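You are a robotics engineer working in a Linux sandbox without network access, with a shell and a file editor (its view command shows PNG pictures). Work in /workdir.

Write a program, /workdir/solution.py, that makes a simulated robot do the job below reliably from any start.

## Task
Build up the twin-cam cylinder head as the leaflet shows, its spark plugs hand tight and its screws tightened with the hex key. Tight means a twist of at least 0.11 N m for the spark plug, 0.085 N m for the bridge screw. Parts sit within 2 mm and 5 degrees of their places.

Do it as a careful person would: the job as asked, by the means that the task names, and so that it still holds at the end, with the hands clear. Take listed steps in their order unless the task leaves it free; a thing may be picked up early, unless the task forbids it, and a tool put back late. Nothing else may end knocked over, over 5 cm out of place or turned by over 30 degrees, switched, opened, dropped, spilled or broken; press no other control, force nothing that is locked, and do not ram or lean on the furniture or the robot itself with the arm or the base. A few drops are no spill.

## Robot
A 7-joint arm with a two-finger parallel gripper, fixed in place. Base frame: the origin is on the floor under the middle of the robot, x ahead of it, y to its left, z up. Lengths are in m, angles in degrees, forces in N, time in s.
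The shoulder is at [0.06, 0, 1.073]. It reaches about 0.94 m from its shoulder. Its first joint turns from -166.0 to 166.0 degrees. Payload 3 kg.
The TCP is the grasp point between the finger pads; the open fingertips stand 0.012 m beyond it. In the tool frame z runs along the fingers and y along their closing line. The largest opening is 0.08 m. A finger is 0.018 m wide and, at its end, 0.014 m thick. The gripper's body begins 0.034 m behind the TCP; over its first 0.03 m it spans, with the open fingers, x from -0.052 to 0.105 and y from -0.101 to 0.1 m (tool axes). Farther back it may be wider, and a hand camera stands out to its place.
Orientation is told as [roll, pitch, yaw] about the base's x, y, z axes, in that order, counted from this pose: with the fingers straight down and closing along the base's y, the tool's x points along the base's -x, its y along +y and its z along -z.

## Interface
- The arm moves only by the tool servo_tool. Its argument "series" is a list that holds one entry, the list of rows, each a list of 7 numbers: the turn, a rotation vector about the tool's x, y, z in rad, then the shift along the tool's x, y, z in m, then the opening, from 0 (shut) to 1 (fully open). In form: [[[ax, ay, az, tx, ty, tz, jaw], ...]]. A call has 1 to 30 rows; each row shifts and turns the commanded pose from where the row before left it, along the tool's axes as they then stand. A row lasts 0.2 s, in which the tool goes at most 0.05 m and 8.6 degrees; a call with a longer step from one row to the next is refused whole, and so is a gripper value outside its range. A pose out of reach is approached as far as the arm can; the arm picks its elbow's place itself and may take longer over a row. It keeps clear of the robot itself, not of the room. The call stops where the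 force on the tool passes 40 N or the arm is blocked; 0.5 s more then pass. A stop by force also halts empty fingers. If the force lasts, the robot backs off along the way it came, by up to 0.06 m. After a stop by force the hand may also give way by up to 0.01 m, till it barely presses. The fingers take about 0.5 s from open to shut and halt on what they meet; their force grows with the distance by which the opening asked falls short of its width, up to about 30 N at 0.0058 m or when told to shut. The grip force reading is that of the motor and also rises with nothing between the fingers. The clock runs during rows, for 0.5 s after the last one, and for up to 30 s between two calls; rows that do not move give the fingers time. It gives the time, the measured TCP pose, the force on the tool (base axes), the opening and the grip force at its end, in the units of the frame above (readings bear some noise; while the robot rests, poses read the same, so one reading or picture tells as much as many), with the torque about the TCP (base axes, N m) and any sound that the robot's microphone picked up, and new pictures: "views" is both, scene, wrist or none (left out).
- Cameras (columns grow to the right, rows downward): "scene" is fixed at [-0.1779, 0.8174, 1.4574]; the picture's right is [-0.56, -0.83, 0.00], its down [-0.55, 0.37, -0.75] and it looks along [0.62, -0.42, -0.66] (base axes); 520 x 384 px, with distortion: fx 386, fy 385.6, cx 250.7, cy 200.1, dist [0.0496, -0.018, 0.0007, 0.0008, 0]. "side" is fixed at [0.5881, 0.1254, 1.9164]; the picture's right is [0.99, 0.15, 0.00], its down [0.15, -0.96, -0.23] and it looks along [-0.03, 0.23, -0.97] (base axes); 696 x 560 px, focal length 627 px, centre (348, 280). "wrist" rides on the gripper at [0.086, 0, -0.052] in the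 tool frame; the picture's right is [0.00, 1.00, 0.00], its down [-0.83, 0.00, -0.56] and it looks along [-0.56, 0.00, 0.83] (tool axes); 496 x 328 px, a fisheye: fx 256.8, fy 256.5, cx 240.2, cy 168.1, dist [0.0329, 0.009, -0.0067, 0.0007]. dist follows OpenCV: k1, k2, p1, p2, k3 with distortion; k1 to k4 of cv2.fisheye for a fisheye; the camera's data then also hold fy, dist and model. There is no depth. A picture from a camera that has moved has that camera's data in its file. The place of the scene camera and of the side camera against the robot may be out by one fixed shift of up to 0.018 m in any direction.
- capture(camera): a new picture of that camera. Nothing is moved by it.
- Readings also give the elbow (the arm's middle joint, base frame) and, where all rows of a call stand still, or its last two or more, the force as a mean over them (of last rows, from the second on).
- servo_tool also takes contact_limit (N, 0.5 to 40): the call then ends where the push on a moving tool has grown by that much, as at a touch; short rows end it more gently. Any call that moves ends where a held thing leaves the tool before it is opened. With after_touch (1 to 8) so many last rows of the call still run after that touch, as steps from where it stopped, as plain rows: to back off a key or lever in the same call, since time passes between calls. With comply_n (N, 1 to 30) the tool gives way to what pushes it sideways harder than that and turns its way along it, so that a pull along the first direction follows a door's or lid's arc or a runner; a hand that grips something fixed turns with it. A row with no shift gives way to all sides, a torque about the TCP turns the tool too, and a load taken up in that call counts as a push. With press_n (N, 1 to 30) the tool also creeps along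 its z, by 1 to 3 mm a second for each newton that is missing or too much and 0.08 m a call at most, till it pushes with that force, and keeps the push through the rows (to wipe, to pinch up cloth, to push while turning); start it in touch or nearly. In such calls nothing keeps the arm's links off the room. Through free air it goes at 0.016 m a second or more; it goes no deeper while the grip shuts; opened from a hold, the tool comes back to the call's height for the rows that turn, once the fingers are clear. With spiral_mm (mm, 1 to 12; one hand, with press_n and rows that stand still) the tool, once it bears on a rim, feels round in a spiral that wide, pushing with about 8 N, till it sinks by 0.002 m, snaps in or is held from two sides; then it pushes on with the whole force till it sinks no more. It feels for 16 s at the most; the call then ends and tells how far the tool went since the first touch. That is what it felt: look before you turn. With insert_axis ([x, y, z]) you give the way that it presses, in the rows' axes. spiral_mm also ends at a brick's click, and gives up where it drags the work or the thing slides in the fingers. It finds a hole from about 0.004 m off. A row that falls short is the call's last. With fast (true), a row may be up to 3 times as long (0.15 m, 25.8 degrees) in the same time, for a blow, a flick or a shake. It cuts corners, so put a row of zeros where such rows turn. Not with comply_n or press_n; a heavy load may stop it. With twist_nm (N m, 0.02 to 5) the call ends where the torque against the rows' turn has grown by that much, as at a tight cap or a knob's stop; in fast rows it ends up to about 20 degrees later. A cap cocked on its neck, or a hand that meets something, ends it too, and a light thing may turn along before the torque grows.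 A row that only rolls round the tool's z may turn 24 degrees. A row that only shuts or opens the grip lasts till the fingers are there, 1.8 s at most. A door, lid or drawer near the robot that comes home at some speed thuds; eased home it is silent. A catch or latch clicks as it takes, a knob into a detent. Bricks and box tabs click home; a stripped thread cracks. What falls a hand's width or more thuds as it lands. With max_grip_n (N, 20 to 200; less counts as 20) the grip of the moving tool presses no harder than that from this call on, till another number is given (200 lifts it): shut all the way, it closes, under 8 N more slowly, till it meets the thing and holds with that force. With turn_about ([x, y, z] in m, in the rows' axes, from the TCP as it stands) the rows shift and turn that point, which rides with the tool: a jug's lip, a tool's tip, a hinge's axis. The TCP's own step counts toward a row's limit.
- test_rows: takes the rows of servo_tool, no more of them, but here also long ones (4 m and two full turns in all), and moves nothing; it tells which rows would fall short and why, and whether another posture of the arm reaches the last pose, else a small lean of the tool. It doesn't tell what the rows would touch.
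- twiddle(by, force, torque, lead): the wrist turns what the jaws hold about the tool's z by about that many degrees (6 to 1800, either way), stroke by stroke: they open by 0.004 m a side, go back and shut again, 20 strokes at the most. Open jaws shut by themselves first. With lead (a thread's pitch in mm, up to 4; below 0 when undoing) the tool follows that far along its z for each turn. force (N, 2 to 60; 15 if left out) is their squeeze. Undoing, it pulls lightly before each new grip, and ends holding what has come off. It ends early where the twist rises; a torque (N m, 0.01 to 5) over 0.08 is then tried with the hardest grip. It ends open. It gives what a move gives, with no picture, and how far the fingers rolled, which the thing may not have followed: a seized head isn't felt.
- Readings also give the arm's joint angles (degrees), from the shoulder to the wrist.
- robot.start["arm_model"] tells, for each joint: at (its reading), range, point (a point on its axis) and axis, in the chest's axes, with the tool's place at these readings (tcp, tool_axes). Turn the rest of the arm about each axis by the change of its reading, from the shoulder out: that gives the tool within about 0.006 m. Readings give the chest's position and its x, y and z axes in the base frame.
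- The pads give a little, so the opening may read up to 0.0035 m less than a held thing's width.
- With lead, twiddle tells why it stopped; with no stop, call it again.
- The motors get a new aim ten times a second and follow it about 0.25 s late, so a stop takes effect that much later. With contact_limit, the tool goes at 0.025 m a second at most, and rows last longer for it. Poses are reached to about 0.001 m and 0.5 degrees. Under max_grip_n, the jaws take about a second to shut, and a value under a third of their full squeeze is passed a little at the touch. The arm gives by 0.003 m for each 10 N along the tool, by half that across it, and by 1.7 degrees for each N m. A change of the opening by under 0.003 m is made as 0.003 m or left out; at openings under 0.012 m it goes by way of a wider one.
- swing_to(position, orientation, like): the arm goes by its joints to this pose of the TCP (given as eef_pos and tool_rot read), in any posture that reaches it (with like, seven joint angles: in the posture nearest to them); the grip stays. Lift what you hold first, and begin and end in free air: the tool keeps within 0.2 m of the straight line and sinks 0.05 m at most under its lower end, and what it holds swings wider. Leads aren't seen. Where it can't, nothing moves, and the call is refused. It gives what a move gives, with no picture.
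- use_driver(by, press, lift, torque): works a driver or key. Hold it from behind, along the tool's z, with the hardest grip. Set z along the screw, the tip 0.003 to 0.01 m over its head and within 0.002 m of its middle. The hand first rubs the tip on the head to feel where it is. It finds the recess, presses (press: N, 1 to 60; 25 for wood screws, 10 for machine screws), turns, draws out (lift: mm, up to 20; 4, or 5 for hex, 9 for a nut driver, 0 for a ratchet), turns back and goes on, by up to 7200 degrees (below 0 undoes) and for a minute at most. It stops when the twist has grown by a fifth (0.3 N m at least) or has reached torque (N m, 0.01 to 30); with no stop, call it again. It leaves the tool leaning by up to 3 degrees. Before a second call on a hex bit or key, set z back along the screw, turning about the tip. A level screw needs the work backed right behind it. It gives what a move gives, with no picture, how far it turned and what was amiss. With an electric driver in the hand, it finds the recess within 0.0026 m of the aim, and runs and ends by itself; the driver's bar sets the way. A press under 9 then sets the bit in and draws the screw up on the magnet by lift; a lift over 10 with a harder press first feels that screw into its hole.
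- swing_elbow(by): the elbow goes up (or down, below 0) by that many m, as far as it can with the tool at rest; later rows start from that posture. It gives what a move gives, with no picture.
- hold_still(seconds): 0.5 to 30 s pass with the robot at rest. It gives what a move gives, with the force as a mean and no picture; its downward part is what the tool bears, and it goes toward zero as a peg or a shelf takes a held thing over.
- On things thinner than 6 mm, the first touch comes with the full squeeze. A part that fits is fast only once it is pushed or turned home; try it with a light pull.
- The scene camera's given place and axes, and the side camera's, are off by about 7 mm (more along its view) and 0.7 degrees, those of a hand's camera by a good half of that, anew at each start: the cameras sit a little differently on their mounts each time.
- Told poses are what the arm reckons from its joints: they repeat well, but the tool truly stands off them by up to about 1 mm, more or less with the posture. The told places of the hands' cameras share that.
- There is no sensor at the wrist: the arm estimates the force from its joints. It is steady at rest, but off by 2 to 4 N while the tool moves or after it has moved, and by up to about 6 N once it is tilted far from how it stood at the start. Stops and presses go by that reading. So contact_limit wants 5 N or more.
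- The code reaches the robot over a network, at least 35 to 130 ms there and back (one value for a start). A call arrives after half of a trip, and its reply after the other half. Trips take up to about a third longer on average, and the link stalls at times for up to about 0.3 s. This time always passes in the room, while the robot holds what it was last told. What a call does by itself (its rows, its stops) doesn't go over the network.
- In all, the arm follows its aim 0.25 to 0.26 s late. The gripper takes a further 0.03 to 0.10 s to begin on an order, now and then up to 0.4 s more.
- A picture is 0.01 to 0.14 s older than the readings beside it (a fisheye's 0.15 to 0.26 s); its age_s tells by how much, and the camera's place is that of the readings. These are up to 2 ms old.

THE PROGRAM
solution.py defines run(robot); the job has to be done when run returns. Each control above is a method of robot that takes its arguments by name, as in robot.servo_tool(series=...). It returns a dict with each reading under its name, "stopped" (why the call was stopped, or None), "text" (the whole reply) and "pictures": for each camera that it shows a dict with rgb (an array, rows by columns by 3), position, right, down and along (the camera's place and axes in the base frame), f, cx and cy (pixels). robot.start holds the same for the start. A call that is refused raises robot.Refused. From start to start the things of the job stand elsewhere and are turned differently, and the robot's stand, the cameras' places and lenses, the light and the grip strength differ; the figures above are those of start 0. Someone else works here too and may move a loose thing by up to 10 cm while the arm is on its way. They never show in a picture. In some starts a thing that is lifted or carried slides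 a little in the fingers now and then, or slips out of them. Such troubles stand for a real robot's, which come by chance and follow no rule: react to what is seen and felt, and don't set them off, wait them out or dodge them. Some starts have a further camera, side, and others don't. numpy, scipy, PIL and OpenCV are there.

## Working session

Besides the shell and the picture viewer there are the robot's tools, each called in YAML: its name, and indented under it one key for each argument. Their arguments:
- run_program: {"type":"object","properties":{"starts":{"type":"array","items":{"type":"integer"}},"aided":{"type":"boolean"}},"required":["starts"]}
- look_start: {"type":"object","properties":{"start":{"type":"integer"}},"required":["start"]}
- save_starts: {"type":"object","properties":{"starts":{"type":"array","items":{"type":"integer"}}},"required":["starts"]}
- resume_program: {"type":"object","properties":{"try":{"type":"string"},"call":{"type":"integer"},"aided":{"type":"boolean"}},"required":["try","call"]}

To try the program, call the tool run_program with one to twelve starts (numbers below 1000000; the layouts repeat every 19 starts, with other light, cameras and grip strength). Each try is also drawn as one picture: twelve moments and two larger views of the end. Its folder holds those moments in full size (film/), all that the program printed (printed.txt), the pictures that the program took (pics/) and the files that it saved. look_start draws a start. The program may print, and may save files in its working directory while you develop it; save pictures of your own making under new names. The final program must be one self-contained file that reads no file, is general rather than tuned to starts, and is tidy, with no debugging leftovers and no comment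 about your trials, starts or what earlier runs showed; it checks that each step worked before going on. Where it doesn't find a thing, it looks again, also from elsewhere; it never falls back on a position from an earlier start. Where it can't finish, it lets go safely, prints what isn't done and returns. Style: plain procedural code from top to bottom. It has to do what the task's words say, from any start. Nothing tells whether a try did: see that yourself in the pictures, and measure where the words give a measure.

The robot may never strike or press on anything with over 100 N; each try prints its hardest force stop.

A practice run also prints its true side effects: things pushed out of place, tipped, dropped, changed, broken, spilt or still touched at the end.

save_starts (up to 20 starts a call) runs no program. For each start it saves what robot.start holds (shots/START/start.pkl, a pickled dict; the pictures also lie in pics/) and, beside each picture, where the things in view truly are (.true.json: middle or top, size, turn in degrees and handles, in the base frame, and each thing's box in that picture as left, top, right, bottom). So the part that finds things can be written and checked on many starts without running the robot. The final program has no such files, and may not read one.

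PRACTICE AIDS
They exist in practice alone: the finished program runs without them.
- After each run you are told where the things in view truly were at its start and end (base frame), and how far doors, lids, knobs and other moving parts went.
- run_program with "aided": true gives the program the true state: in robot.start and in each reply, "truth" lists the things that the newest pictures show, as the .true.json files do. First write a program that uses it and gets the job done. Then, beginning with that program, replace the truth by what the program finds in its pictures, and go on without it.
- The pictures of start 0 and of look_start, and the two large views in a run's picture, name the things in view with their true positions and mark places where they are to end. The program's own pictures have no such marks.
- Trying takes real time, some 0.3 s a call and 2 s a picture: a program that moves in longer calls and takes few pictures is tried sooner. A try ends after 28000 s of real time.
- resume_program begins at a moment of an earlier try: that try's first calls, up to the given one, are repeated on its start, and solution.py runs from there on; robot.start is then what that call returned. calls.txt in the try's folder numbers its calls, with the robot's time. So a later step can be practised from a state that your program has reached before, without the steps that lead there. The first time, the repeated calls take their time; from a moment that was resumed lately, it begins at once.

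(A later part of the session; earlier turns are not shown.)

```bash
cd /workdir; sed -n 2060,2562p solution.py
```

```text
    return best


def drag(plan):
    thing, grip = plan['thing'], plan['grip']
    if not approach(thing, plan['tool'], grip['opening']):
        return
    start = arm['pose']
    if grip['use'] == PRESS:
        push_down(8, still(3) + rows_along([plan['step'] @ start], 0.006))
    else:
        set_jaws(0)
        send(rows_along([shift(0, 0, 0.002) @ plan['step'] @ start], 0.005), contact_limit=20)
        set_jaws(grip['opening'])
    thing['pose'] = shift(*(arm['pose'] - start)[:2, 3], 0) @ thing['pose']
    arm['failed'].append(start)
    rise(0.04, way_out(start))
    find_again(thing)


def carried_over(value, toll):
    """For each spot, the best of these values less the tolls on the way to it."""
    for n in range(160):
        neighbours = cv2.getStructuringElement((cv2.MORPH_CROSS, cv2.MORPH_RECT)[n % 2], (3, 3))
        value = np.maximum(value, cv2.dilate(value, neighbours) - toll)
    return value


def prospects(thing, to_go):
    """As a function of places: how easily a thing can be slid from there to a spot where the hand can take it."""
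    kind, maps, places, gap = thing['kind'], surroundings(thing), apply(room['head'], SPOTS), gaps(thing, 0.001)
    rest = max(STOCK[kind][1][kind in CAMS:], key=lambda rest: rest[2, :3] @ thing['pose'][2, :3])
    flat = turn(Z, heading((thing['pose'] @ inverse(rest))[:3, 0])) @ rest
    toll = 0.005 * (3 + 3 * (gap < 0.03) + 8 * (gap < 0.013) + 22 * (gap < 0.006) + 30 * (gap == 0)
                    + 600 * np.clip(radius(places) - 0.87, 0, 1) + 30 * (inward(places) < 0))
    away = np.linalg.norm((places - middle_of(kind, thing['pose']))[..., :2], axis=2)
    ease, value = carried_over(-9.0 * (away > 0.005), toll), np.full(gap.shape, -8.0)
    cells = 6 * np.argwhere(((inward(places) > 0.02) & (away > 0.04))[::6, ::6])
    for cell in sorted(map(tuple, cells), key=lambda cell: -ease[cell]):
        if ease[cell] < (value + ease).max():
            break
        pose = shift(places[cell]) @ flat
        if headroom(maps[8], pose[None], surface_of(kind))[0] > -0.003:
            value[cell] = max(-8, -0.05 * (grip_costs(kind, pose, (FIT, CARRY), maps)[0] + to_go).min())
    value = np.float32(carried_over(value, toll) + 9)
    return lambda places: sample(value, (apply(inverse(room['head']), places) - SPOTS[0, 0])[..., :2] / 0.005)


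def shaft_is_clear(tips, turns, among):
    """Whether the key's shaft is clear of these things, for rows of places of its tip, each with a turn of the key."""
    ring = np.array([(*point, 0.1) for point in [(0, 0), *circle(0.0036, 6)]])
    origins = tips[:, :, None] + (ring @ turns.transpose(0, 2, 1))[:, None]
    clear = np.ones(tips.shape[:2], bool)
    for thing in among:
        if np.linalg.norm(thing['pose'][:3, 3] - tips[0, 0]) < 0.14 + size_of(thing['kind']) / 2:
            ways = -turns[:, None, None, :, 2] @ thing['pose'][:3, :3]
            clear &= cast(SHAPES[thing['kind']], apply(inverse(thing['pose']), origins), ways)[0].min(2) > 0.1
    return clear


def walls_round(thing):
    """As a function of places: how far they are from what would stop a sliding thing, and the way that leads off it."""
    level, to_map = relief(0, thing)
    free = level < apply(thing['pose'], corners_of(thing['kind']))[:, 2].min() - room['bench'] + 0.004
    gap = np.subtract(*(cv2.distanceTransform(np.uint8(side), cv2.DIST_L2, 5) for side in (free, ~free)))
    field = np.float32(np.dstack([gap / 1000, unit(np.dstack(np.gradient(gap))) @ to_map[:2, :2]]))
    return lambda at: np.split(sample(field, 1000 * (at @ to_map[:2, :2].T + to_map[:2, 3])[..., ::-1]), [1], -1)


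def pushed_ends(thing, tips):
    """Where the two ends of a thing are, step by step, as the key's tip goes along each of these level paths."""
    middle, size, yaw = cv2.minAreaRect(np.float32(apply(thing['pose'], corners_of(thing['kind']))[:, :2]))
    thick, walls = 0.35 * min(size), walls_round(thing)
    along = turn(Z, yaw + 90 * (size[1] > size[0]))[:2, 0] * (max(size) / 2 - thick)
    ends, trail, step = np.tile([middle - along, middle + along], (len(tips), 1, 1)), [], tips[:, 1] - tips[:, 0]
    nearest, jammed = np.minimum(walls(ends)[0], thick), False
    for tip in tips.transpose(1, 0, 2):
        axis = ends[:, 1] - ends[:, 0]
        at = np.clip(((tip - ends[:, 0]) * axis).sum(1) / (axis ** 2).sum(1), 0, 1)[:, None]
        away = ends[:, 0] + at * axis - tip
        depth = np.maximum(0, thick + 0.0026 - np.linalg.norm(away, axis=1, keepdims=True))
        rub = step - unit(away) * (step * unit(away)).sum(1, keepdims=True)
        push = unit(away) * depth + unit(rub) * np.minimum(np.linalg.norm(rub, axis=1, keepdims=True), 0.4 * depth)
        jammed = jammed | (depth > 0.0035)
        ends = ends + (push * ~jammed)[:, None] * (np.stack([1 - at, at], 1) / ((1 - at) ** 2 + at ** 2)[:, None])
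        gap, off_wall = walls(ends)
        ends = ends + off_wall * np.maximum(0, nearest - gap)
        ends = ends.mean(1, keepdims=True) + unit(ends[:, 1:] - ends[:, :1]) * np.linalg.norm(along) * [[-1], [1]]
        trail.append(ends)
    return np.stack(trail, 1)


def plan_stroke(thing, value, held):
    """The best way to push a thing a little toward a better place with the tip of the key, which is held so."""
    kind, maps, best = thing['kind'], surroundings(loose('key')[0]), dict(gain=0.003)
    middle, levels = middle_of(kind, thing['pose']), apply(thing['pose'], corners_of(kind))[:, 2]
    others = [other for other in things if other is not thing and other['kind'] != 'key']
    ways, reach = circle(1, 24) @ room['head'][:2, :2].T, size_of(kind) / 2
    offsets, lengths = np.linspace(-reach, reach, 17), np.arange(-reach - 0.02, 0.03, 0.002)
    asides = (ways[:, ::-1] * [-1, 1])[:, None, None] * offsets[:, None, None]
    paths = (middle[:2] + ways[:, None, None] * lengths[:, None] + asides).reshape(-1, len(lengths), 2)
    ends = np.pad(pushed_ends(thing, paths), [(0, 0)] * 3 + [(0, 1)])
    values = (0.5 * value(ends.mean(2)) + 0.5 * value(ends).mean(2)).reshape(len(ways), len(offsets), -1)
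    gains = values - values[..., :1]
    # The tip may pass a little to either side: a sure gain counts more than a likely one.
    sure, likely = minimum_filter1d(gains, 3, axis=1), uniform_filter1d(gains, 3, axis=1)
    gains = np.maximum(sure, 0.2 * likely).reshape(len(paths), -1)
    paths = np.pad(paths, [(0, 0), (0, 0), (0, 1)], constant_values=levels.min() + 0.0015)
    slants = [(yaw, lean, 0) for lean in (0, 10, 20, 30, 42) for yaw in range(0, 360, 45 if lean else 360)]
    slants += [(180, lean, share * np.ptp(levels) - 0.003)        # at arm's length, the key hooks over a thing's top
               for lean, share in ((35, 0.5), (45, 0.5), (52, 0.3), (40, 0.75), (50, 0.75))]
    turns = np.array([(turn(Z, azimuth(middle) + yaw) @ turn(Y, lean))[:3, :3] for yaw, lean, _ in slants])
    rises = np.array([max(height, 0) + 0.0026 * np.sin(np.radians(lean)) for _, lean, height in slants])
    spins = np.array([turn(Z, spin) @ shift(-TIP) @ inverse(held) for spin in range(0, 360, 30)])
    for i in np.argsort(-gains.max(1)):
        if gains[i].max() < 1.2 * best['gain']:
            break
        tips = paths[i] + rises[:, None, None] * Z
        free, off_it, strokes = shaft_is_clear(tips, turns, others), shaft_is_clear(tips, turns, [thing]), []
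        for n in range(len(turns)):
            first = off_it[n].argmin() - 2
            room_for = np.append(free[n, first:], False).argmin()
            if first >= 0 and room_for > 3 and gains[i, first:first + room_for].max() > 1.2 * best['gain']:
                last = first + gains[i, first:first + room_for].argmax()
                strokes += [(last, [frame(turns[n], tips[n, j]) @ spin for j in (first, last)]) for spin in spins]
        if strokes:
            tools = np.array([stroke[1] for stroke in strokes]).reshape(-1, 4, 4)
            costs = tool_costs(tools, np.full(len(tools), 0.0165), maps)
            for lift in (0, 0.01, 0.02, 0.03):      # the key comes and goes along its shaft
                keys = tools @ held @ shift(0, 0, lift)
                costs[headroom(maps[4], keys, SHAPES['key'][0]['corners']) < 0.003] = np.inf
                costs[headroom(maps[1], keys @ inverse(held), fingers(0.0185)) < 0.001] = np.inf
            nets = gains[i, [stroke[0] for stroke in strokes]] / (1 + costs.reshape(-1, 2).max(1) / 20)
            if nets.max() > best['gain']:
                last, tools = strokes[nets.argmax()]
                best = dict(gain=nets.max(), thing=thing, tools=tools, step=shift((ends[i, last] - ends[i, 0]).mean(0)))
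    return best


def best_stroke(kind, to_go, held):
    plans = [plan_stroke(thing, prospects(thing, to_go), held) for thing in loose(kind)]
    return max(plans, key=lambda plan: plan['gain'])


def rake(kind, to_go):
    """Push a thing out with the key's tip, stroke by stroke, till the fingers can take it."""
    for grip in GRIPS['key'][:8:2]:
        if 'thing' in best_stroke(kind, to_go, inverse(grip['pose'])):
            break
    else:
        for thing in loose(kind):
            find_again(thing)
        raise Trouble('the %s lies where neither the hand nor the key gets at it' % kind)
    aloft = fetch('key', room['head'] @ shift(0, 0, 0.26), (FIT, CARRY), [other is grip for other in GRIPS['key']])
    for _ in range(15):
        gauge_key(aloft)
        plan = best_stroke(kind, to_go, arm['held'])
        if 'thing' not in plan or apart(arm['held'], inverse(grip['pose']))[1] > 8:
            break
        (start, end), thing, back = plan['tools'], plan['thing'], shift(0.03 * (plan['tools'][0] @ arm['held'])[:3, 2])
        arm['aim'] = start
        travel(back @ start)
        make_room(start)
        if lower(start) < 0.003:
            send(rows_along([end], 0.002), contact_limit=15)
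            thing['pose'] = plan['step'] @ thing['pose']
        else:
            arm['blocked'].append(start)
        arm['failed'].append(start)
        move(back @ arm['pose'])
        if on_head(thing):      # there it is looked for with an empty hand
            put_aside()
            return find_again(thing)
        find_again(thing)
        if best_pick(loose(kind), to_go)['cost'] < 18:
            break
    put_aside()


def dislodge(candidates, to_go):
    plan = min((plan_drag(thing, to_go) for thing in candidates), key=lambda plan: plan['cost'])
    if np.isfinite(plan['cost']):
        drag(plan)
    elif candidates[0]['kind'] == 'key':
        raise Lost('the key lies where the hand cannot get at it')
    else:
        rake(candidates[0]['kind'], to_go)


# ---------------------------------------------------------------- the job

# In the leaflet's order: the kind, its seat in the head's frame, the height over the seat at which it is let go of,
# and how deep it has gone in by then.
PARTS = ([('plug', (x, 0, -0.012), 0.006, 0.006) for x in (-PLUG_X, PLUG_X)]
         + [('large tappet', (x, CAM_Y, -0.0146), 0.004, 0.0106) for x in BORE_X]
         + [('small tappet', (x, -CAM_Y, -0.0146), 0.004, 0.0106) for x in BORE_X]
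         + [('inlet cam', (0, CAM_Y, WALL), 0, 0.011), ('exhaust cam', (0, -CAM_Y, WALL), 0, 0.011)]
         + [('bridge', (x, 0, WALL), 0, 0.0085) for x in (-WALL_X, WALL_X)]
         + [('screw', (x, y, 0.0207), 0.009, 0.0108) for x in (-WALL_X, WALL_X) for y in (-SCREW_Y, SCREW_Y)])
TEETH = {'inlet cam': 2.0, 'exhaust cam': 1.3}       # a camshaft's roll at which a gap of its sprocket is on top
DRIVEN = 0.0067         # how far the key's tip goes below the top of a loose screw as it drives that home


def recover():
    """After a mishap: look for what has been dropped, or put down what is held so that it is taken anew."""
    arm['failed'].append(arm['aim'])
    thing = arm['load']
    if has_slipped():
        pose = arm['pose'] @ arm['held']
        thing['pose'], arm['load'] = shift(0, 0, room['bench'] - middle_of(thing['kind'], pose)[2]) @ pose, None
        set_jaws(arm['grip']['opening'])
        find_again(thing)
    elif thing and thing['kind'] != 'key':
        put_aside()


def persist(step, *arguments):
    """Take a step, anew after each mishap. Pictures that show nothing to go by raise a ValueError or an IndexError."""
    for tries in range(10):
        try:
            if tries:
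                recover()
            return step(*arguments)
        except (Trouble, ValueError, IndexError) as trouble:
            print('Trying again:', trouble)
    raise Lost('a step failed again and again')


def is_seated(thing, seat, views):
    """Whether a thing's pose, as these pictures gave it, is that of its seat.

    Of a screw only the head shows, and a camshaft may be rolled.
    """
    kind, points = thing['kind'], corners_of(thing['kind'])
    if kind == 'screw' or kind in CAMS:
        points = [0.028 * Z] if kind == 'screw' else [-0.1 * X, 0.1 * X]
    elif angle(seat[:3, 2], thing['pose'][:3, 2]) > 5.5:
        return False
    return all(seeming_shift(view, points, upright(kind, seat), thing['pose']) < 0.002 for view in views)


def sits(thing, seat):
    """Whether a picture shows a thing in its seat."""
    thing['pose'], cam = upright(thing['kind'], seat), look()
    return refit([cam], thing, 0.001, 1) > 0.4 and is_seated(thing, seat, [cam])


def second_look(thing, seat, cams=None):
    """The same from several sides. If the thing is not in its seat, this finds where it is."""
    cams, tries = cams or pictures_of(middle_of(thing['kind'], seat), 0.2, 3), []
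    for height in (0, 0.005, 0.01):
        thing['pose'] = upright(thing['kind'], shift(0, 0, height) @ seat)
        refit(cams, thing, 0.003, 5, (9, 6, 4))
        if thing['kind'] in CAMS:
            fit_roll(cams, thing, range(-60, 61, 15))
        tries.append((refit(cams, thing, 0.001, 2), thing['pose']))
    share, thing['pose'] = max(tries, key=lambda item: item[0])
    if share < 0.4 and not thing['fitted']:
        find_again(thing)
    return share >= 0.4 and is_seated(thing, seat, cams)


def press_home(thing, seat):
    """Press a thing down with the shut fingertips. Tells how far over its seat it stands; below zero if not felt."""
    thing['pose'] = seat
    costs, tools = grip_costs(thing['kind'], seat, (PRESS,), surroundings(thing))
    tool = arm['aim'] = tools[costs.argmin()]
    travel(shift(0, 0, 0.04) @ tool)
    set_jaws(0)
    move(shift(0, 0, 0.02) @ tool)
    high = lower(shift(0, 0, -0.003) @ tool, 8) - 0.003
    if high > 0.0015:
        push_down(22)
        high = arm['pose'][2, 3] - tool[2, 3]
    rise(0.04)
    return high


def tighten_plug(plug, seat):
    """Screw a plug in with the fingers; tells whether it has come tight at its seat's height."""
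    top = posture(apply(seat, 0.064 * Z), 45)
    travel(shift(0, 0, 0.04) @ top)
    set_jaws(0.04)
    lower(top)
    for _ in range(6):
        stopped = call('twiddle', by=1800, force=15, torque=0.2, lead=1.25)['stopped']
        if stopped:
            break
    set_jaws(0.04)
    rise(0.05)
    return bool(stopped) and (sits(plug, seat) or second_look(plug, seat))


def place(kind, seat, drop, depth):
    """Put a part of this kind into its seat, unless one that has been lost has fallen in by itself."""
    thing = dict(kind=kind, pose=seat, fitted=True)
    if kind in missing() and second_look(thing, seat) and (kind not in TAPPETS or press_home(thing, seat) > -0.0015):
        things.append(thing)
        thing['fitted'] = False
    else:
        tool = fetch(kind, shift(0, 0, drop) @ seat)
        thing = arm['load']
        insert(tool, depth)
    return thing


def lobe_contrast(cam, kind, pose):
    """How plainly a picture shows the noses of a camshaft's lobes where this pose puts them, on any background."""
    marks = outline_of(SHAPES[kind], apply(inverse(pose), cam['pose'][:3, 3]))
    noses = marks[(abs(marks[:, 0]) < 0.07) & (np.hypot(marks[:, 1], marks[:, 2]) > 0.016) & (abs(marks[:, 3]) < 0.5)]
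    if not len(noses):
        return 0.0
    return np.max([edge_strength(cam, np.hstack([noses[:, :6], np.tile(change, (len(noses), 1))]), pose[None])
                   for change in (LIGHTER, -LIGHTER, WARMER, -WARMER)], 0).mean()


def gauge_roll(thing, seat, cams):
    """How far a camshaft is rolled: roughly known by its lobes, and finely by the twenty teeth of its sprocket."""
    kind, roll = thing['kind'], heading((inverse(seat) @ thing['pose'])[1:3, 1])
    cam = pictures_of(apply(seat, -0.112 * X), 0.14, 1, seat[:3, :3] @ (1, 0, -0.6))[0]
    rims = circle(0.0243, 120) + grid(0.0015, 0.0015, 0.0003).reshape(-1, 1, 3)[..., :2]
    pixels = project(cam, apply(seat, np.insert(rims, 0, -0.112, axis=2)))
    light = hues(sample(cam['rgb'], pixels))[2]
    ripple = np.clip(light - gaussian_filter1d(light, 3, mode='wrap'), -0.15, 0.15) * sample(cam['clear'], pixels)
    wave = max(ripple @ np.exp(2j * np.pi * np.arange(120) / 6), key=abs)
    if abs(wave) > 3:
        steps = wrap(np.angle(wave, deg=True) + 20 * (TEETH[kind] - roll)) / 20 + np.array([0, -18, 18])
        roll += max(steps, key=lambda step: sum(lobe_contrast(view, kind, thing['pose'] @ turn(X, step))
                                                for view in cams + [cam]))
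    thing['pose'] = seat @ turn(X, roll)
    return roll


def roll_back(thing, seat, roll):
    """Turn a camshaft that lies rolled in its bearings back by as much as one grip can."""
    kind, pose = thing['kind'], thing['pose']
    for goal in (seat @ turn(X, roll * (1 - 0.7 ** n)) for n in range(6)):
        plan = best_pick([thing], grip_costs(kind, goal, (FIT,), surroundings(thing))[0])
        if np.isfinite(plan['cost']) and approach(thing, plan['tool'], GRIPS[kind][plan['number']]['opening']):
            grasp(thing, plan['number'])
            send(rows_along([shift(0, 0, 0.001) @ goal @ inverse(pose) @ arm['pose']]) + still())
            return let_go()


def confirm(thing, seat):
    """Whether a part that has just been put in sits as it should."""
    if thing['kind'] in RODS:
        return sits(thing, seat) or second_look(thing, seat)
    if thing['kind'] not in CAMS:
        high = press_home(thing, seat)
        if high < -0.0015:
            find_again(thing)
            return False
        return high < 0.0015 or second_look(thing, seat)
    for _ in range(8):
        cams = pictures_of(middle_of(thing['kind'], seat), 0.2, 3)
        if not second_look(thing, seat, cams):
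            break
        roll = gauge_roll(thing, seat, cams)
        if abs(roll) < 3:
            return True
        roll_back(thing, seat, roll)
    return False


def install(kind, seat, drop, depth):
    """Fit a part of this kind, anew if it does not come to sit as it should."""
    # A plug rests on its thread at first; the other parts drop into their seats.
    rest, fall = (shift(0, 0, drop) @ seat, 0) if kind == 'plug' else (seat, drop)
    for _ in range(4):
        thing = persist(place, kind, rest, fall, depth)
        if persist(confirm, thing, rest):
            break
    else:
        raise Lost('the %s does not come to sit in its place' % kind)
    if kind == 'plug':
        thing['tight'] = any(persist(tighten_plug, thing, seat) for _ in range(2))
    forget(thing)
    things.append(dict(thing, pose=seat, fitted=True))
    arm.update(failed=[], blocked=[])


def hold_key(screw):
    """Get the key into the hand so that it sits straight there."""
    for _ in range(3):
        fetch('key', room['head'] @ shift(0, -SCREW_Y, 0.18))
        gauge_key(posture(apply(screw['pose'], 0.168 * Z), 90))
        off, askew = apart(arm['held'], inverse(arm['grip']['pose']))
        if off < 0.007 and askew < 3.5 and arm['held'][2, 3] < inverse(arm['grip']['pose'])[2, 3] + 0.0025:
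            return
        put_aside()
    raise Trouble('the key does not sit straight in the fingers')


def tighten_screw(screw, spin):
    """Drive a screw home with the key; tells whether it has come tight, with the tip where it belongs."""
    hold_key(screw)
    top, tip = apply(screw['pose'], 0.0306 * Z), apply(arm['held'], TIP)
    tools = [posture(top + 0.0065 * Z, spin, lean) @ shift(-tip) for lean in np.arange(0, 5, 0.25)]
    stretches = np.linalg.norm(chain(solve_joints(tools)[0])[2][:, 5] - SHOULDER, axis=1)
    tool = arm['aim'] = tools[np.argmin(np.maximum(stretches, STRETCH))]       # it leans no more than reach calls for
    travel(shift(0, 0, 0.01) @ tool)
    settle(tool)
    for _ in range(8):
        stopped = call('use_driver', by=3600, press=10, lift=5, torque=0.25)['stopped']
        if stopped or has_slipped() or arm['pose'][2, 3] > tool[2, 3]:      # or the key creeps out of the grip
            break
        if angle(arm['pose'][:3, 2], tool[:3, 2]) > 1.5:
            pivot = apply(arm['pose'], tip)
            send(rows_along([shift(pivot) @ swing(arm['pose'][:3, 2], tool[:3, 2]) @ shift(-pivot) @ arm['pose']]))
    end = arm['pose']       # on its way out the key is rocked about its shaft, so that it does not stick
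    send(rows_along([end @ turn(Z, -0.5 - 2 * (n % 2)) @ shift(0, 0, -0.0012 * n) for n in range(1, 16)]))
    check_grip()
    miss = apply(end, tip) - (top - DRIVEN * Z)
    return 'twist' in (stopped or '') and np.linalg.norm(miss[:2]) < 0.0045 and -0.005 < miss[2] < 0.003


def key_is_home():
    return any(key is not arm['load']
               and np.linalg.norm(key['pose'][:3, 3] - apply(stand['pose'], HOSTS['stand'][0][0])) < 0.008
               and abs(key['pose'][:3, 0] @ turn(Z, room['key yaw'])[:3, 0]) > 0.9
               for key in of_kind('key') for stand in of_kind('stand'))


def return_key():
    if not key_is_home():
        stand = loose('stand')[0]['pose']
        stow(fetch('key', shift(apply(stand, HOSTS['stand'][0][0])) @ turn(Z, room['key yaw']), (FIT, CARRY)))
    if not key_is_home():
        raise Trouble('the key does not stand as it did')


def prepare():
    persist(find_head)
    persist(take_stock, FIRST_ROWS)
    if missing():
        persist(take_stock, SECOND_ROWS)
    if 'key' in missing():      # look from close by where it belongs
        things.append(dict(kind='key', pose=loose('stand')[0]['pose'] @ shift(HOSTS['stand'][0][0]), fitted=False))
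        persist(find_again, things[-1])
    room['key yaw'] = heading(loose('key')[0]['pose'][:3, 0])
    room['spread'] = apply(inverse(room['head']), [middle_of(thing['kind'], thing['pose']) for thing in things])[:, :2]


def fitted(kind):
    return [thing for thing in of_kind(kind) if thing['fitted']]


def build():
    for kind, spot, drop, depth in PARTS:
        seat = room['head'] @ shift(spot)
        if not any(apart(thing['pose'], seat)[0] < 0.005 for thing in fitted(kind)):
            install(kind, seat, drop, depth)
    for spin in 2 * (135, 60, 170, 100, 25):        # where the key misses a recess, it comes back turned another way
        for screw in fitted('screw'):
            screw['tight'] = screw.get('tight') or persist(tighten_screw, screw, spin)


def check_camshafts():
    """The later work may have rolled a camshaft in its bearings."""
    for kind, spot, _, _ in PARTS:
        if kind in CAMS and not all(persist(confirm, thing, room['head'] @ shift(spot)) for thing in fitted(kind)):
            print('Not done: the %s is not known to lie as it should' % kind)


def wind_up():
    """Put down whatever is still in the hand, and take the hand clear."""
    if arm['load'] and not has_slipped():
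        put_aside()
    if 'head' in room:
        travel(posture(apply(room['head'], (0, -0.1, 0.25)), 0))


def report():
    for kind in dict.fromkeys(part[0] for part in PARTS):
        short = STOCK[kind][0] - len(fitted(kind))
        slack = sum(not thing.get('tight') for thing in fitted(kind)) if kind in RODS else 0
        if short or slack:
            print('Not done: %s, %d not fitted and %d not known to be tight' % (kind, short, slack))
    if 'key yaw' not in room or not key_is_home():
        print('Not done: the key is not known to be back in its stand')


def attempt(step, *arguments):
    """Whether a step could be carried through."""
    try:
        step(*arguments)
        return True
    except Exception as reason:
        print('Stopped:', reason)
        return False


def run(robot):
    start_up(robot)
    if attempt(prepare):
        attempt(build)
        attempt(persist, return_key)
        attempt(check_camshafts)
    if not attempt(persist, wind_up) and arm['load']:
        attempt(lower, shift(0, 0, room['bench'] - arm['pose'][2, 3]) @ arm['pose'])
        attempt(let_go)
    report()
```

```bash
cd /workdir; ls -la src; cat dev/mk.py; echo ----; cat dev/debug.py; echo ----; cat dev/lg; echo; echo ----; cat runs/063_start283/printed.txt; ls runs/063_start283; wc -l runs/063_start283/calls.txt; nproc
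```

```text
total 160
drwxr-xr-x 2 agent agent  4096 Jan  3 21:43 .
drwxr-xr-x 9 agent agent  4096 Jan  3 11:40 ..
-rw-r--r-- 1 agent agent  5122 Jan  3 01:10 10_geometry.py
-rw-r--r-- 1 agent agent  6212 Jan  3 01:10 20_arm.py
-rw-r--r-- 1 agent agent  5330 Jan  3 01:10 30_edges.py
-rw-r--r-- 1 agent agent  9219 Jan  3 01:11 35_shapes.py
-rw-r--r-- 1 agent agent  7643 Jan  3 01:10 40_head.py
-rw-r--r-- 1 agent agent  2278 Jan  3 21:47 45_find_head.py
-rw-r--r-- 1 agent agent 18326 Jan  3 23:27 50_survey.py
-rw-r--r-- 1 agent agent  4451 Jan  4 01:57 55_strays.py
-rw-r--r-- 1 agent agent 16283 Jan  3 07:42 60_plan.py
-rw-r--r-- 1 agent agent  6505 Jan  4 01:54 65_move.py
-rw-r--r-- 1 agent agent 16769 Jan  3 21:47 70_handle.py
-rw-r--r-- 1 agent agent 13211 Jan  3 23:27 75_drag.py
-rw-r--r-- 1 agent agent 13961 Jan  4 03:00 80_job.py
import sys, glob, pickle, base64, zlib, re
src = ''.join(open(f).read() for f in sorted(glob.glob('/workdir/src/[0-9]*.py')))
if len(sys.argv) > 1:
    src += '\n' + open('/workdir/dev/debug.py').read()
    for f in sys.argv[1:]:
        e = open(f).read()
        e = re.sub(r'LOAD\((.*?)\)', lambda m: 'unpack(%r)' % base64.b64encode(zlib.compress(open(m.group(1).strip('\'"'), 'rb').read())).decode(), e)
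        src += '\n' + e
compile(src, 'solution.py', 'exec')
open('/workdir/solution.py', 'w').write(src.rstrip('\n') + '\n')
print(src.count('\n'), 'lines')
----
# ---- dev only
import pickle, base64, zlib, time, traceback
np.set_printoptions(suppress=True, linewidth=200)
_S = dict(calls=0, t=0, depth=0, truth=[], cp=0)
_log = open('log.txt', 'a')
_all = open('all.txt', 'a')
_print = print
def log(*a):
    _print('%4d %5.0f' % (_S['calls'], _S['t']), '  ' * _S['depth'], *a, file=_log, flush=True)
def print(*a):
    _print(_S['calls'], *a); log('PRINT', *a)
def save(name, obj):
    pickle.dump(obj, open(name + '.pkl', 'wb'))
def mm(v):
    return np.round(np.array(v) * 1000, 1)
def unpack(s):
    return pickle.loads(zlib.decompress(base64.b64decode(s)))
def bare():
    memo = {id(t): {k: v for k, v in t.items() if k != 'mapped'} for t in things}
    a = {k: v for k, v in arm.items() if k != 'robot'}
    if a.get('load'): a['load'] = memo.get(id(a['load']))
    return a, {k: v for k, v in room.items() if k != 'bare head'}, list(memo.values())
def checkpoint():
    save('cp_%d' % _S['calls'], bare() + (_S['calls'],)); log('CHECKPOINT')
def restore(robot, cp):
    arm.update(cp[0], robot=robot); room.update(cp[1]); things[:] = cp[2]; _S['calls'] = cp[3]
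    take_readings(robot.start); arm.setdefault('blocked', [])
def tail(r):
    return ' | '.join(l for l in r['text'].split('\n') if not l.startswith(('chest', 'elbow', 'joint angles', 'tool_rot', 'eef', 'wrist_f', 't:', 'truth', 'torque', 'mean force', 'gripper', 'joints allow', 'opening', 'hardest press', 'stops so far'))).replace('the force on the tool', 'force')[:200]
_call = call
def call(name, **k):
    _S['calls'] += 1
    try: r = _call(name, **k)
    except Trouble as e:
        log('REFUSED', name, e); raise
    _S['t'] = r.get('t', _S['t'])
    if 'truth' in r and r.get('pictures'): _S['truth'] = r['truth']
    _print(_S['calls'], name, '%.1f' % _S['t'], show(arm['pose']), 'rot', np.round(r.get('tool_rot', 0), 1), 'F', arm['force'], 'T', r.get('torque'), 'open %.1f' % (arm['opening'] * 1000), 'g', r.get('gripper_force'), 'J', arm['joints'].round().astype(int), {a: b for a, b in k.items() if a != 'series'}, len(k['series'][0]) if 'series' in k else '', tail(r), file=_all, flush=True)
    if r.get('stopped') or name != 'servo_tool' or 'press_n' in k: log('*', name, show(arm['pose']), 'F', arm['force'], tail(r))
    return r
def show(v):
    if isinstance(v, np.ndarray) and v.shape == (4, 4) and 'head' in room:
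        h = inverse(room['head']) @ v
        return '<%.1f %.1f %.1f|%.2f %.2f %.2f>' % (*(h[:3, 3] * 1000), *h[:3, 2])
    if isinstance(v, dict) and 'kind' in v: return v['kind'] + show(v['pose'])
    if isinstance(v, dict) and 'use' in v: return 'grip(use %d w %.0f)' % (v['use'], v['width'] * 1000)
    if isinstance(v, dict) and 'rgb' in v: return 'cam%s' % v.get('n')
    if isinstance(v, dict): return '{' + ' '.join('%s=%s' % (k, show(x)) for k, x in v.items()) + '}'
    if isinstance(v, (list, tuple)): return '[' + ' '.join(show(x) for x in v[:4]) + ']'
    if isinstance(v, (float, np.floating)): return '%.4g' % v
    if isinstance(v, np.ndarray): return str(v.round(3)) if v.size < 4 else '..'
    return str(v)
_look = look
def look(*a):
    cam = _look(*a); cam['n'] = _S['calls']
    save('c%04d' % _S['calls'], (dict(cam, rgb=None, clear=None), bare(), _S['truth']))
    return cam
_NAME = {'plug': 'spark plug', 'inlet cam': 'inlet camshaft', 'exhaust cam': 'exhaust camshaft', 'bridge': 'bearing bridge', 'screw': 'bridge screw'}
def versus(kind, pose):
    c = [t for t in _S['truth'] if t['name'] == _NAME.get(kind, kind) or kind == 'key' == t['name'][-3:]]
    if not c: return ''
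    m = middle_of(kind, pose); t = min(c, key=lambda t: np.linalg.norm(m - t['centre']))
    return 'TRUE-me %s tilt %s me %.1f' % (mm(room['head'][:3, :3].T @ (t['centre'] - m)), t.get('tilt'), angle(pose[:3, 2], Z))
def traced(name, after=None):
    f = globals()[name]
    def g(*a, **k):
        if not after: log(name, *map(show, a))
        _S['depth'] += 1
        try: r = f(*a, **k)
        finally: _S['depth'] -= 1
        if after or r is not None: log(name, '->', show(r), after(*a) if after else '')
        return r
    globals()[name] = g
for _n in ('install fetch approach insert set_down stow put_aside find_again look_round take_stock drag rake press_home tighten_plug tighten_screw hold_key return_key recover wind_up search_head').split():
    traced(_n)
traced('refit', lambda v, t, *a: show(t) + ' ' + show(v) + ' ' + versus(t['kind'], t['pose']))
traced('gauge', lambda c: show(c) + ' ' + versus(arm['load']['kind'], arm['pose'] @ arm['held']) + ' held-nominal ' + str(mm((arm['held'] - inverse(arm['grip']['pose']))[:3, 3])))
traced('lower', lambda g, *a: show(arm['pose']) + ' off ' + str(mm((arm['pose'] - g)[:3, 3])) + ' F ' + str(arm['force']))
traced('grasp', lambda t, n: show(arm['grip']) + ' n%d open %.1f' % (n, arm['opening'] * 1000))
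for _n in ('best_pick', 'plan_drag', 'plan_stroke', 'sits', 'second_look', 'find_head', 'measure_head', 'match_deck'): traced(_n, lambda *a: '')
traced('gauge_roll', lambda t, s, c: versus(t['kind'], t['pose']))
traced('roll_back')
traced('search', lambda *a: 'missing ' + str(missing()))
_forget = forget
def forget(t):
    log('forget', show(t)); _forget(t)
_add_thing = add_thing
def add_thing(cams, t):
    log('FOUND', show(t), versus(t['kind'], t['pose'])); _add_thing(cams, t)
_persist = persist
def persist(*a):
    if not arm['load'] or a[0].__name__ == 'g': checkpoint()
    return _persist(*a)
_run = run
CP = None
def run(robot):
    global start_up, prepare
    try:
        if CP:
            start_up = lambda robot: restore(robot, CP)
            if 'spread' in CP[1]: prepare = lambda: None
        _run(robot)
    except Exception:
        log(traceback.format_exc()); print(traceback.format_exc()[-400:])
    print('end t=%.0f cpu=%.0f' % (_S['t'], time.process_time()))
----
#!/bin/bash
# lg run from to [grep -v pattern]
awk -v a=$2 -v b=$3 '$1>=a && $1<=b' /workdir/runs/$1*/log.txt | grep -v "CHECKP\|fetch\|approach -> True\|search -> None missing \[\]\|set_down\|\* servo_tool.*stopped in row [0-9]*: \(the \)\?force${4:+\\|$4}" | sed 's/joints allow[^|]*| //; s/  */ /g; s/-\?0\.00\([ >]\)/0\1/g; s/1\.00\([ >]\)/1\1/g; s/\[0\. 0\. 1\.\]//; s/ F \[[^]]*\]//' | cut -c1-${W:-170}

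----
Trying again: the small tappet has slipped out of the fingers
Trying again: the small tappet has slipped out of the fingers
Trying again: the small tappet has slipped out of the fingers
Stopped: no small tappet is to be found
Not done: small tappet, 1 not fitted and 0 not known to be tight
Not done: inlet cam, 1 not fitted and 0 not known to be tight
Not done: exhaust cam, 1 not fitted and 0 not known to be tight
Not done: bridge, 2 not fitted and 0 not known to be tight
Not done: screw, 4 not fitted and 0 not known to be tight
calls.txt
film
film.png
pics
printed.txt
solution.py
721 runs/063_start283/calls.txt
2
```

run_program:
  starts: [286,287]

```text
start 286: the program ran to its end; ended at 2363 s after 665 calls; force stops 0; side effects: none; picture: runs/064_start286/film.png
truly, at the start (base frame, m): large tappet middle [0.366, 0.365, 0.752], turned 148.0 degrees; large tappet middle [0.199, 0.619, 0.752], turned -76.0 degrees; large tappet middle [0.185, 0.526, 0.752], turned 27.0 degrees; large tappet middle [0.358, 0.572, 0.752], turned -173.0 degrees; small tappet middle [0.273, 0.396, 0.752], turned 69.0 degrees; small tappet middle [0.434, 0.261, 0.752], turned -97.0 degrees; small tappet middle [0.414, 0.505, 0.752], turned -99.0 degrees; small tappet middle [0.253, 0.474, 0.752], turned 162.0 degrees; inlet camshaft middle [0.429, 0.638, 0.776], turned -40.0 degrees; exhaust camshaft middle [0.485, 0.696, 0.776], turned -40.0 degrees; bearing bridge middle [0.731, 0.226, 0.749], turned 134.0 degrees; bearing bridge middle [0.819, 0.242, 0.749], turned -52.0 degrees; spark plug middle [0.82, 0.376, 0.75], turned -96.0 degrees; spark plug middle [0.503, 0.229, 0.75], turned 114.0 degrees; bridge screw middle [0.449, 0.349, 0.744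], turned -117.0 degrees; bridge screw middle [0.573, 0.117, 0.744], turned 125.0 degrees
truly, at the end (base frame, m): large tappet middle [0.656, 0.409, 0.819], turned 83.0 degrees; large tappet middle [0.596, 0.468, 0.819], turned 149.0 degrees; large tappet middle [0.621, 0.444, 0.819], turned 172.0 degrees; large tappet middle [0.68, 0.384, 0.819], turned -48.0 degrees; small tappet middle [0.56, 0.383, 0.819], turned -116.0 degrees; small tappet middle [0.595, 0.348, 0.819], turned 178.0 degrees; small tappet middle [0.62, 0.323, 0.819], turned 35.0 degrees; small tappet middle [0.536, 0.408, 0.819], turned 168.0 degrees; inlet camshaft middle [0.629, 0.436, 0.844], turned -45.0 degrees; exhaust camshaft middle [0.572, 0.371, 0.844], turned -45.0 degrees; bearing bridge middle [0.546, 0.458, 0.853], turned 135.0 degrees; bearing bridge middle [0.67, 0.334, 0.853], turned -45.0 degrees; spark plug middle [0.638, 0.366, 0.848], turned -155.0 degrees; spark plug middle [0.578, 0.426, 0.848], turned 171.0 degrees; bridge screw middle [0.716, 0.379, 0.853], turned -114.0 degrees; bridge screw middle [0.591, 0.503, 0.853], turned 111.0 degrees

start 287: the program ran to its end; ended at 2502 s after 820 calls; force stops 1, the hardest at 43 N; side effects: none; picture: runs/064_start287/film.png
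truly, at the start (base frame, m): large tappet middle [0.574, 0.169, 0.752], turned -38.0 degrees; large tappet middle [0.496, 0.015, 0.752], turned 67.0 degrees; large tappet middle [0.548, 0.299, 0.752], turned 24.0 degrees; large tappet middle [0.485, 0.118, 0.752], turned 28.0 degrees; small tappet middle [0.718, 0.321, 0.752], turned -123.0 degrees; small tappet middle [0.463, -0.134, 0.752], turned -45.0 degrees; small tappet middle [0.55, 0.041, 0.752], turned 28.0 degrees; small tappet middle [0.524, -0.124, 0.752], turned 35.0 degrees; inlet camshaft middle [0.677, 0.13, 0.776], turned -102.0 degrees; exhaust camshaft middle [0.754, 0.108, 0.776], turned -102.0 degrees; bearing bridge middle [0.471, -0.232, 0.749], turned 63.0 degrees; bearing bridge middle [0.647, -0.387, 0.749], turned -73.0 degrees; spark plug middle [0.654, -0.633, 0.75], turned -103.0 degrees; spark plug middle [0.706, -0.296, 0.75], turned -107.0 degrees; bridge screw middle [0.601, -0.452, 0.744], turned 108.0 degrees; bridge screw middle [0.442, -0.559, 0.744], turned 105.0 degrees
truly, at the end (base frame, m): large tappet middle [0.703, -0.09, 0.819], turned -97.0 degrees; large tappet middle [0.703, -0.21, 0.819], turned -88.0 degrees; large tappet middle [0.703, -0.125, 0.819], turned 135.0 degrees; large tappet middle [0.703, -0.175, 0.819], turned -12.0 degrees; small tappet middle [0.617, -0.126, 0.819], turned -3.0 degrees; small tappet middle [0.617, -0.209, 0.819], turned 156.0 degrees; small tappet middle [0.617, -0.09, 0.819], turned -3.0 degrees; small tappet middle [0.617, -0.174, 0.819], turned 16.0 degrees; inlet camshaft middle [0.703, -0.136, 0.844], turned -90.0 degrees; exhaust camshaft middle [0.617, -0.142, 0.844], turned -90.0 degrees; bearing bridge middle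 [0.66, -0.062, 0.854], turned -90.0 degrees; bearing bridge middle [0.66, -0.238, 0.854], turned 90.0 degrees; spark plug middle [0.66, -0.108, 0.848], turned -120.0 degrees; spark plug middle [0.66, -0.192, 0.848], turned -63.0 degrees; bridge screw middle [0.724, -0.062, 0.859], turned -11.0 degrees; bridge screw middle [0.596, -0.062, 0.859], turned -167.0 degrees
Trying again: the small tappet has slipped out of the fingers
Trying again: the small tappet has slipped out of the fingers
Trying again: the small tappet has slipped out of the fingers
Trying again: the bridge has slipped out of the fingers
Trying again: the key has slipped out of the fingers
Stopped: the key lies where the hand cannot get at it
Stopped: the key lies where the hand cannot get at it
Not done: screw, 1 not fitted and 3 not known to be tight
Not done: the key is not known to be back in its stand
```

View /workdir/runs/064_start286/film.png

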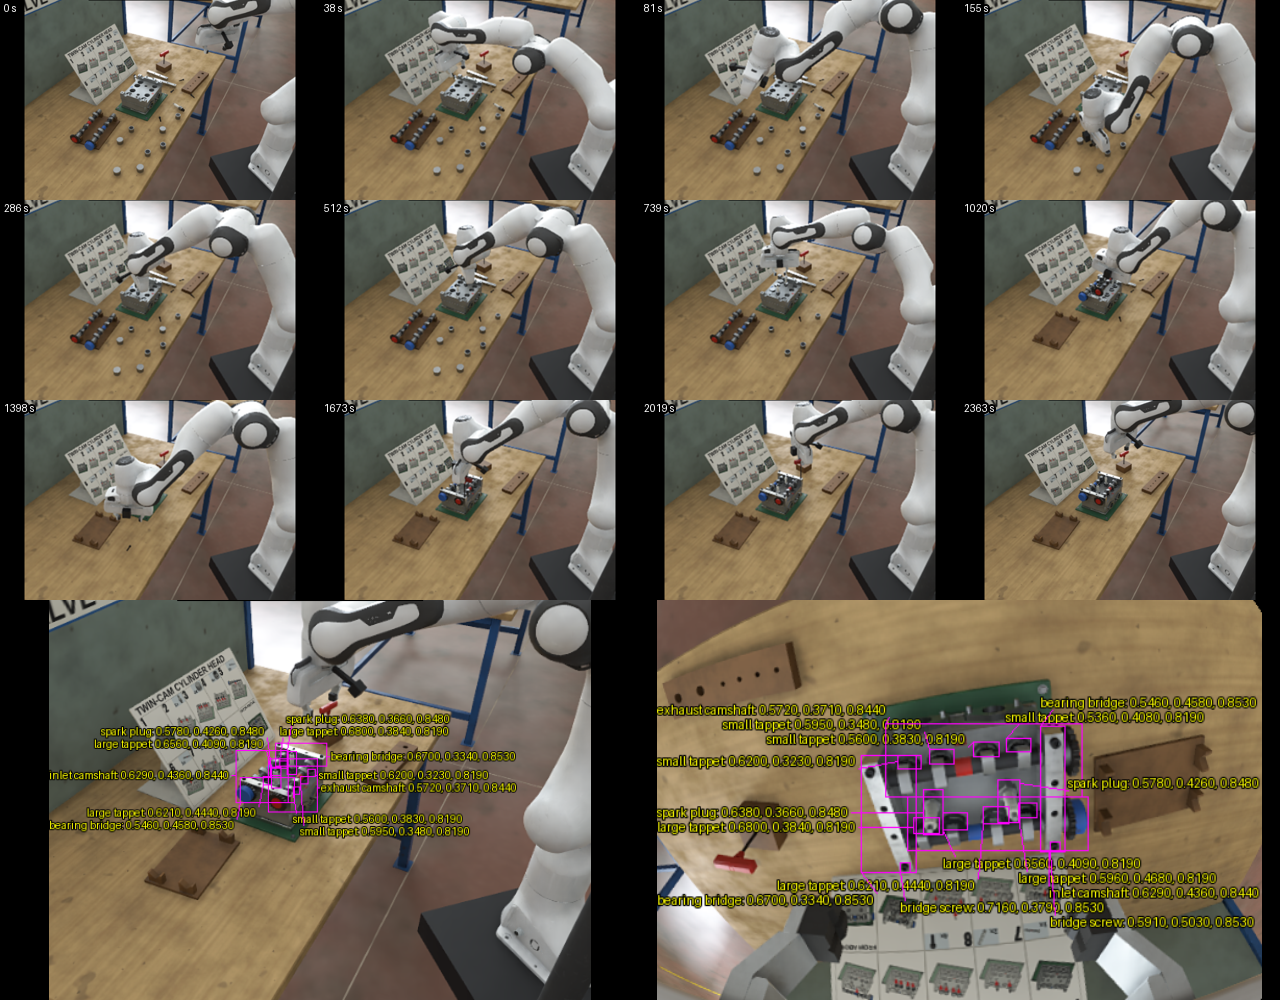

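View /workdir/runs/064_start287/film.png

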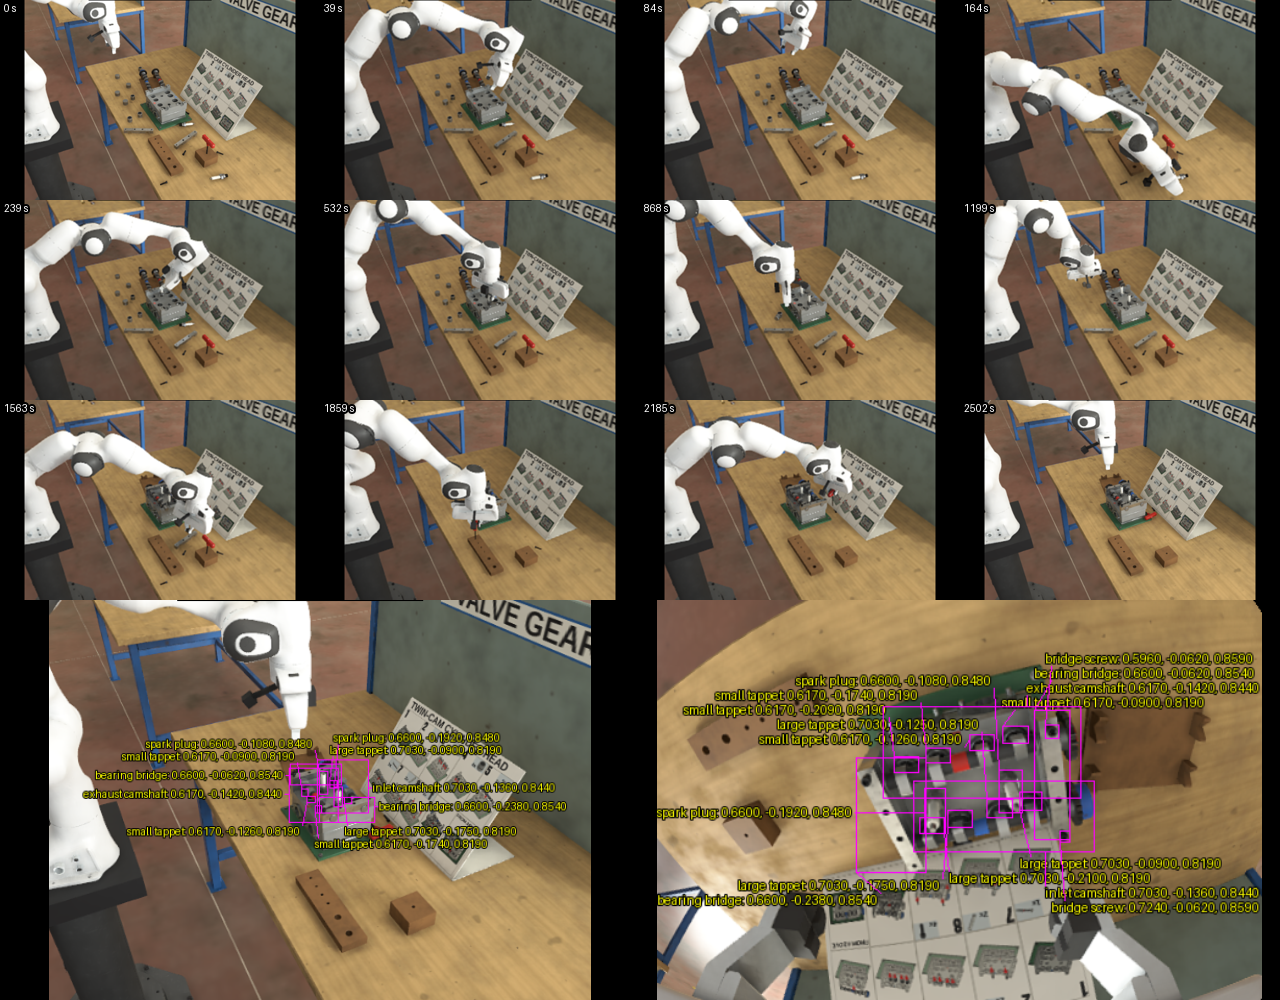

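```bash
cd /workdir; cmp solution.py runs/064_start287/solution.py && echo "same file as last run"; for s in 286 287; do echo "== $s"; cat runs/064_start$s/printed.txt; ls runs/064_start$s/film; grep -n "use_driver\|twiddle" runs/064_start$s/calls.txt | cut -c1-200 | tail -24; done
```

```text
same file as last run
== 286
00_0s.png
01_38s.png
02_81s.png
03_155s.png
04_286s.png
05_512s.png
06_739s.png
07_1020s.png
08_1398s.png
09_1673s.png
10_2019s.png
11_2363s.png
92:92 285.7 s twiddle
93:93 339.1 s twiddle
136:136 511.8 s twiddle
137:137 564.4 s twiddle
570:570 1576.6 s use_driver
571:571 1629.9 s use_driver
572:572 1672.9 s use_driver
581:581 1745.0 s use_driver
582:582 1797.7 s use_driver
583:583 1837.9 s use_driver
592:592 1913.3 s use_driver
593:593 1964.0 s use_driver
594:594 2019.0 s use_driver
603:603 2101.6 s use_driver
604:604 2155.9 s use_driver
605:605 2196.2 s use_driver
== 287
Trying again: the small tappet has slipped out of the fingers
Trying again: the small tappet has slipped out of the fingers
Trying again: the small tappet has slipped out of the fingers
Trying again: the bridge has slipped out of the fingers
Trying again: the key has slipped out of the fingers
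Stopped: the key lies where the hand cannot get at it
Stopped: the key lies where the hand cannot get at it
Not done: screw, 1 not fitted and 3 not known to be tight
Not done: the key is not known to be back in its stand
00_0s.png
01_39s.png
02_84s.png
03_164s.png
04_239s.png
05_532s.png
06_868s.png
07_1199s.png
08_1563s.png
09_1859s.png
10_2185s.png
11_2502s.png
94:94 309.9 s twiddle
95:95 380.4 s twiddle
136:136 532.3 s twiddle
137:137 597.2 s twiddle
```

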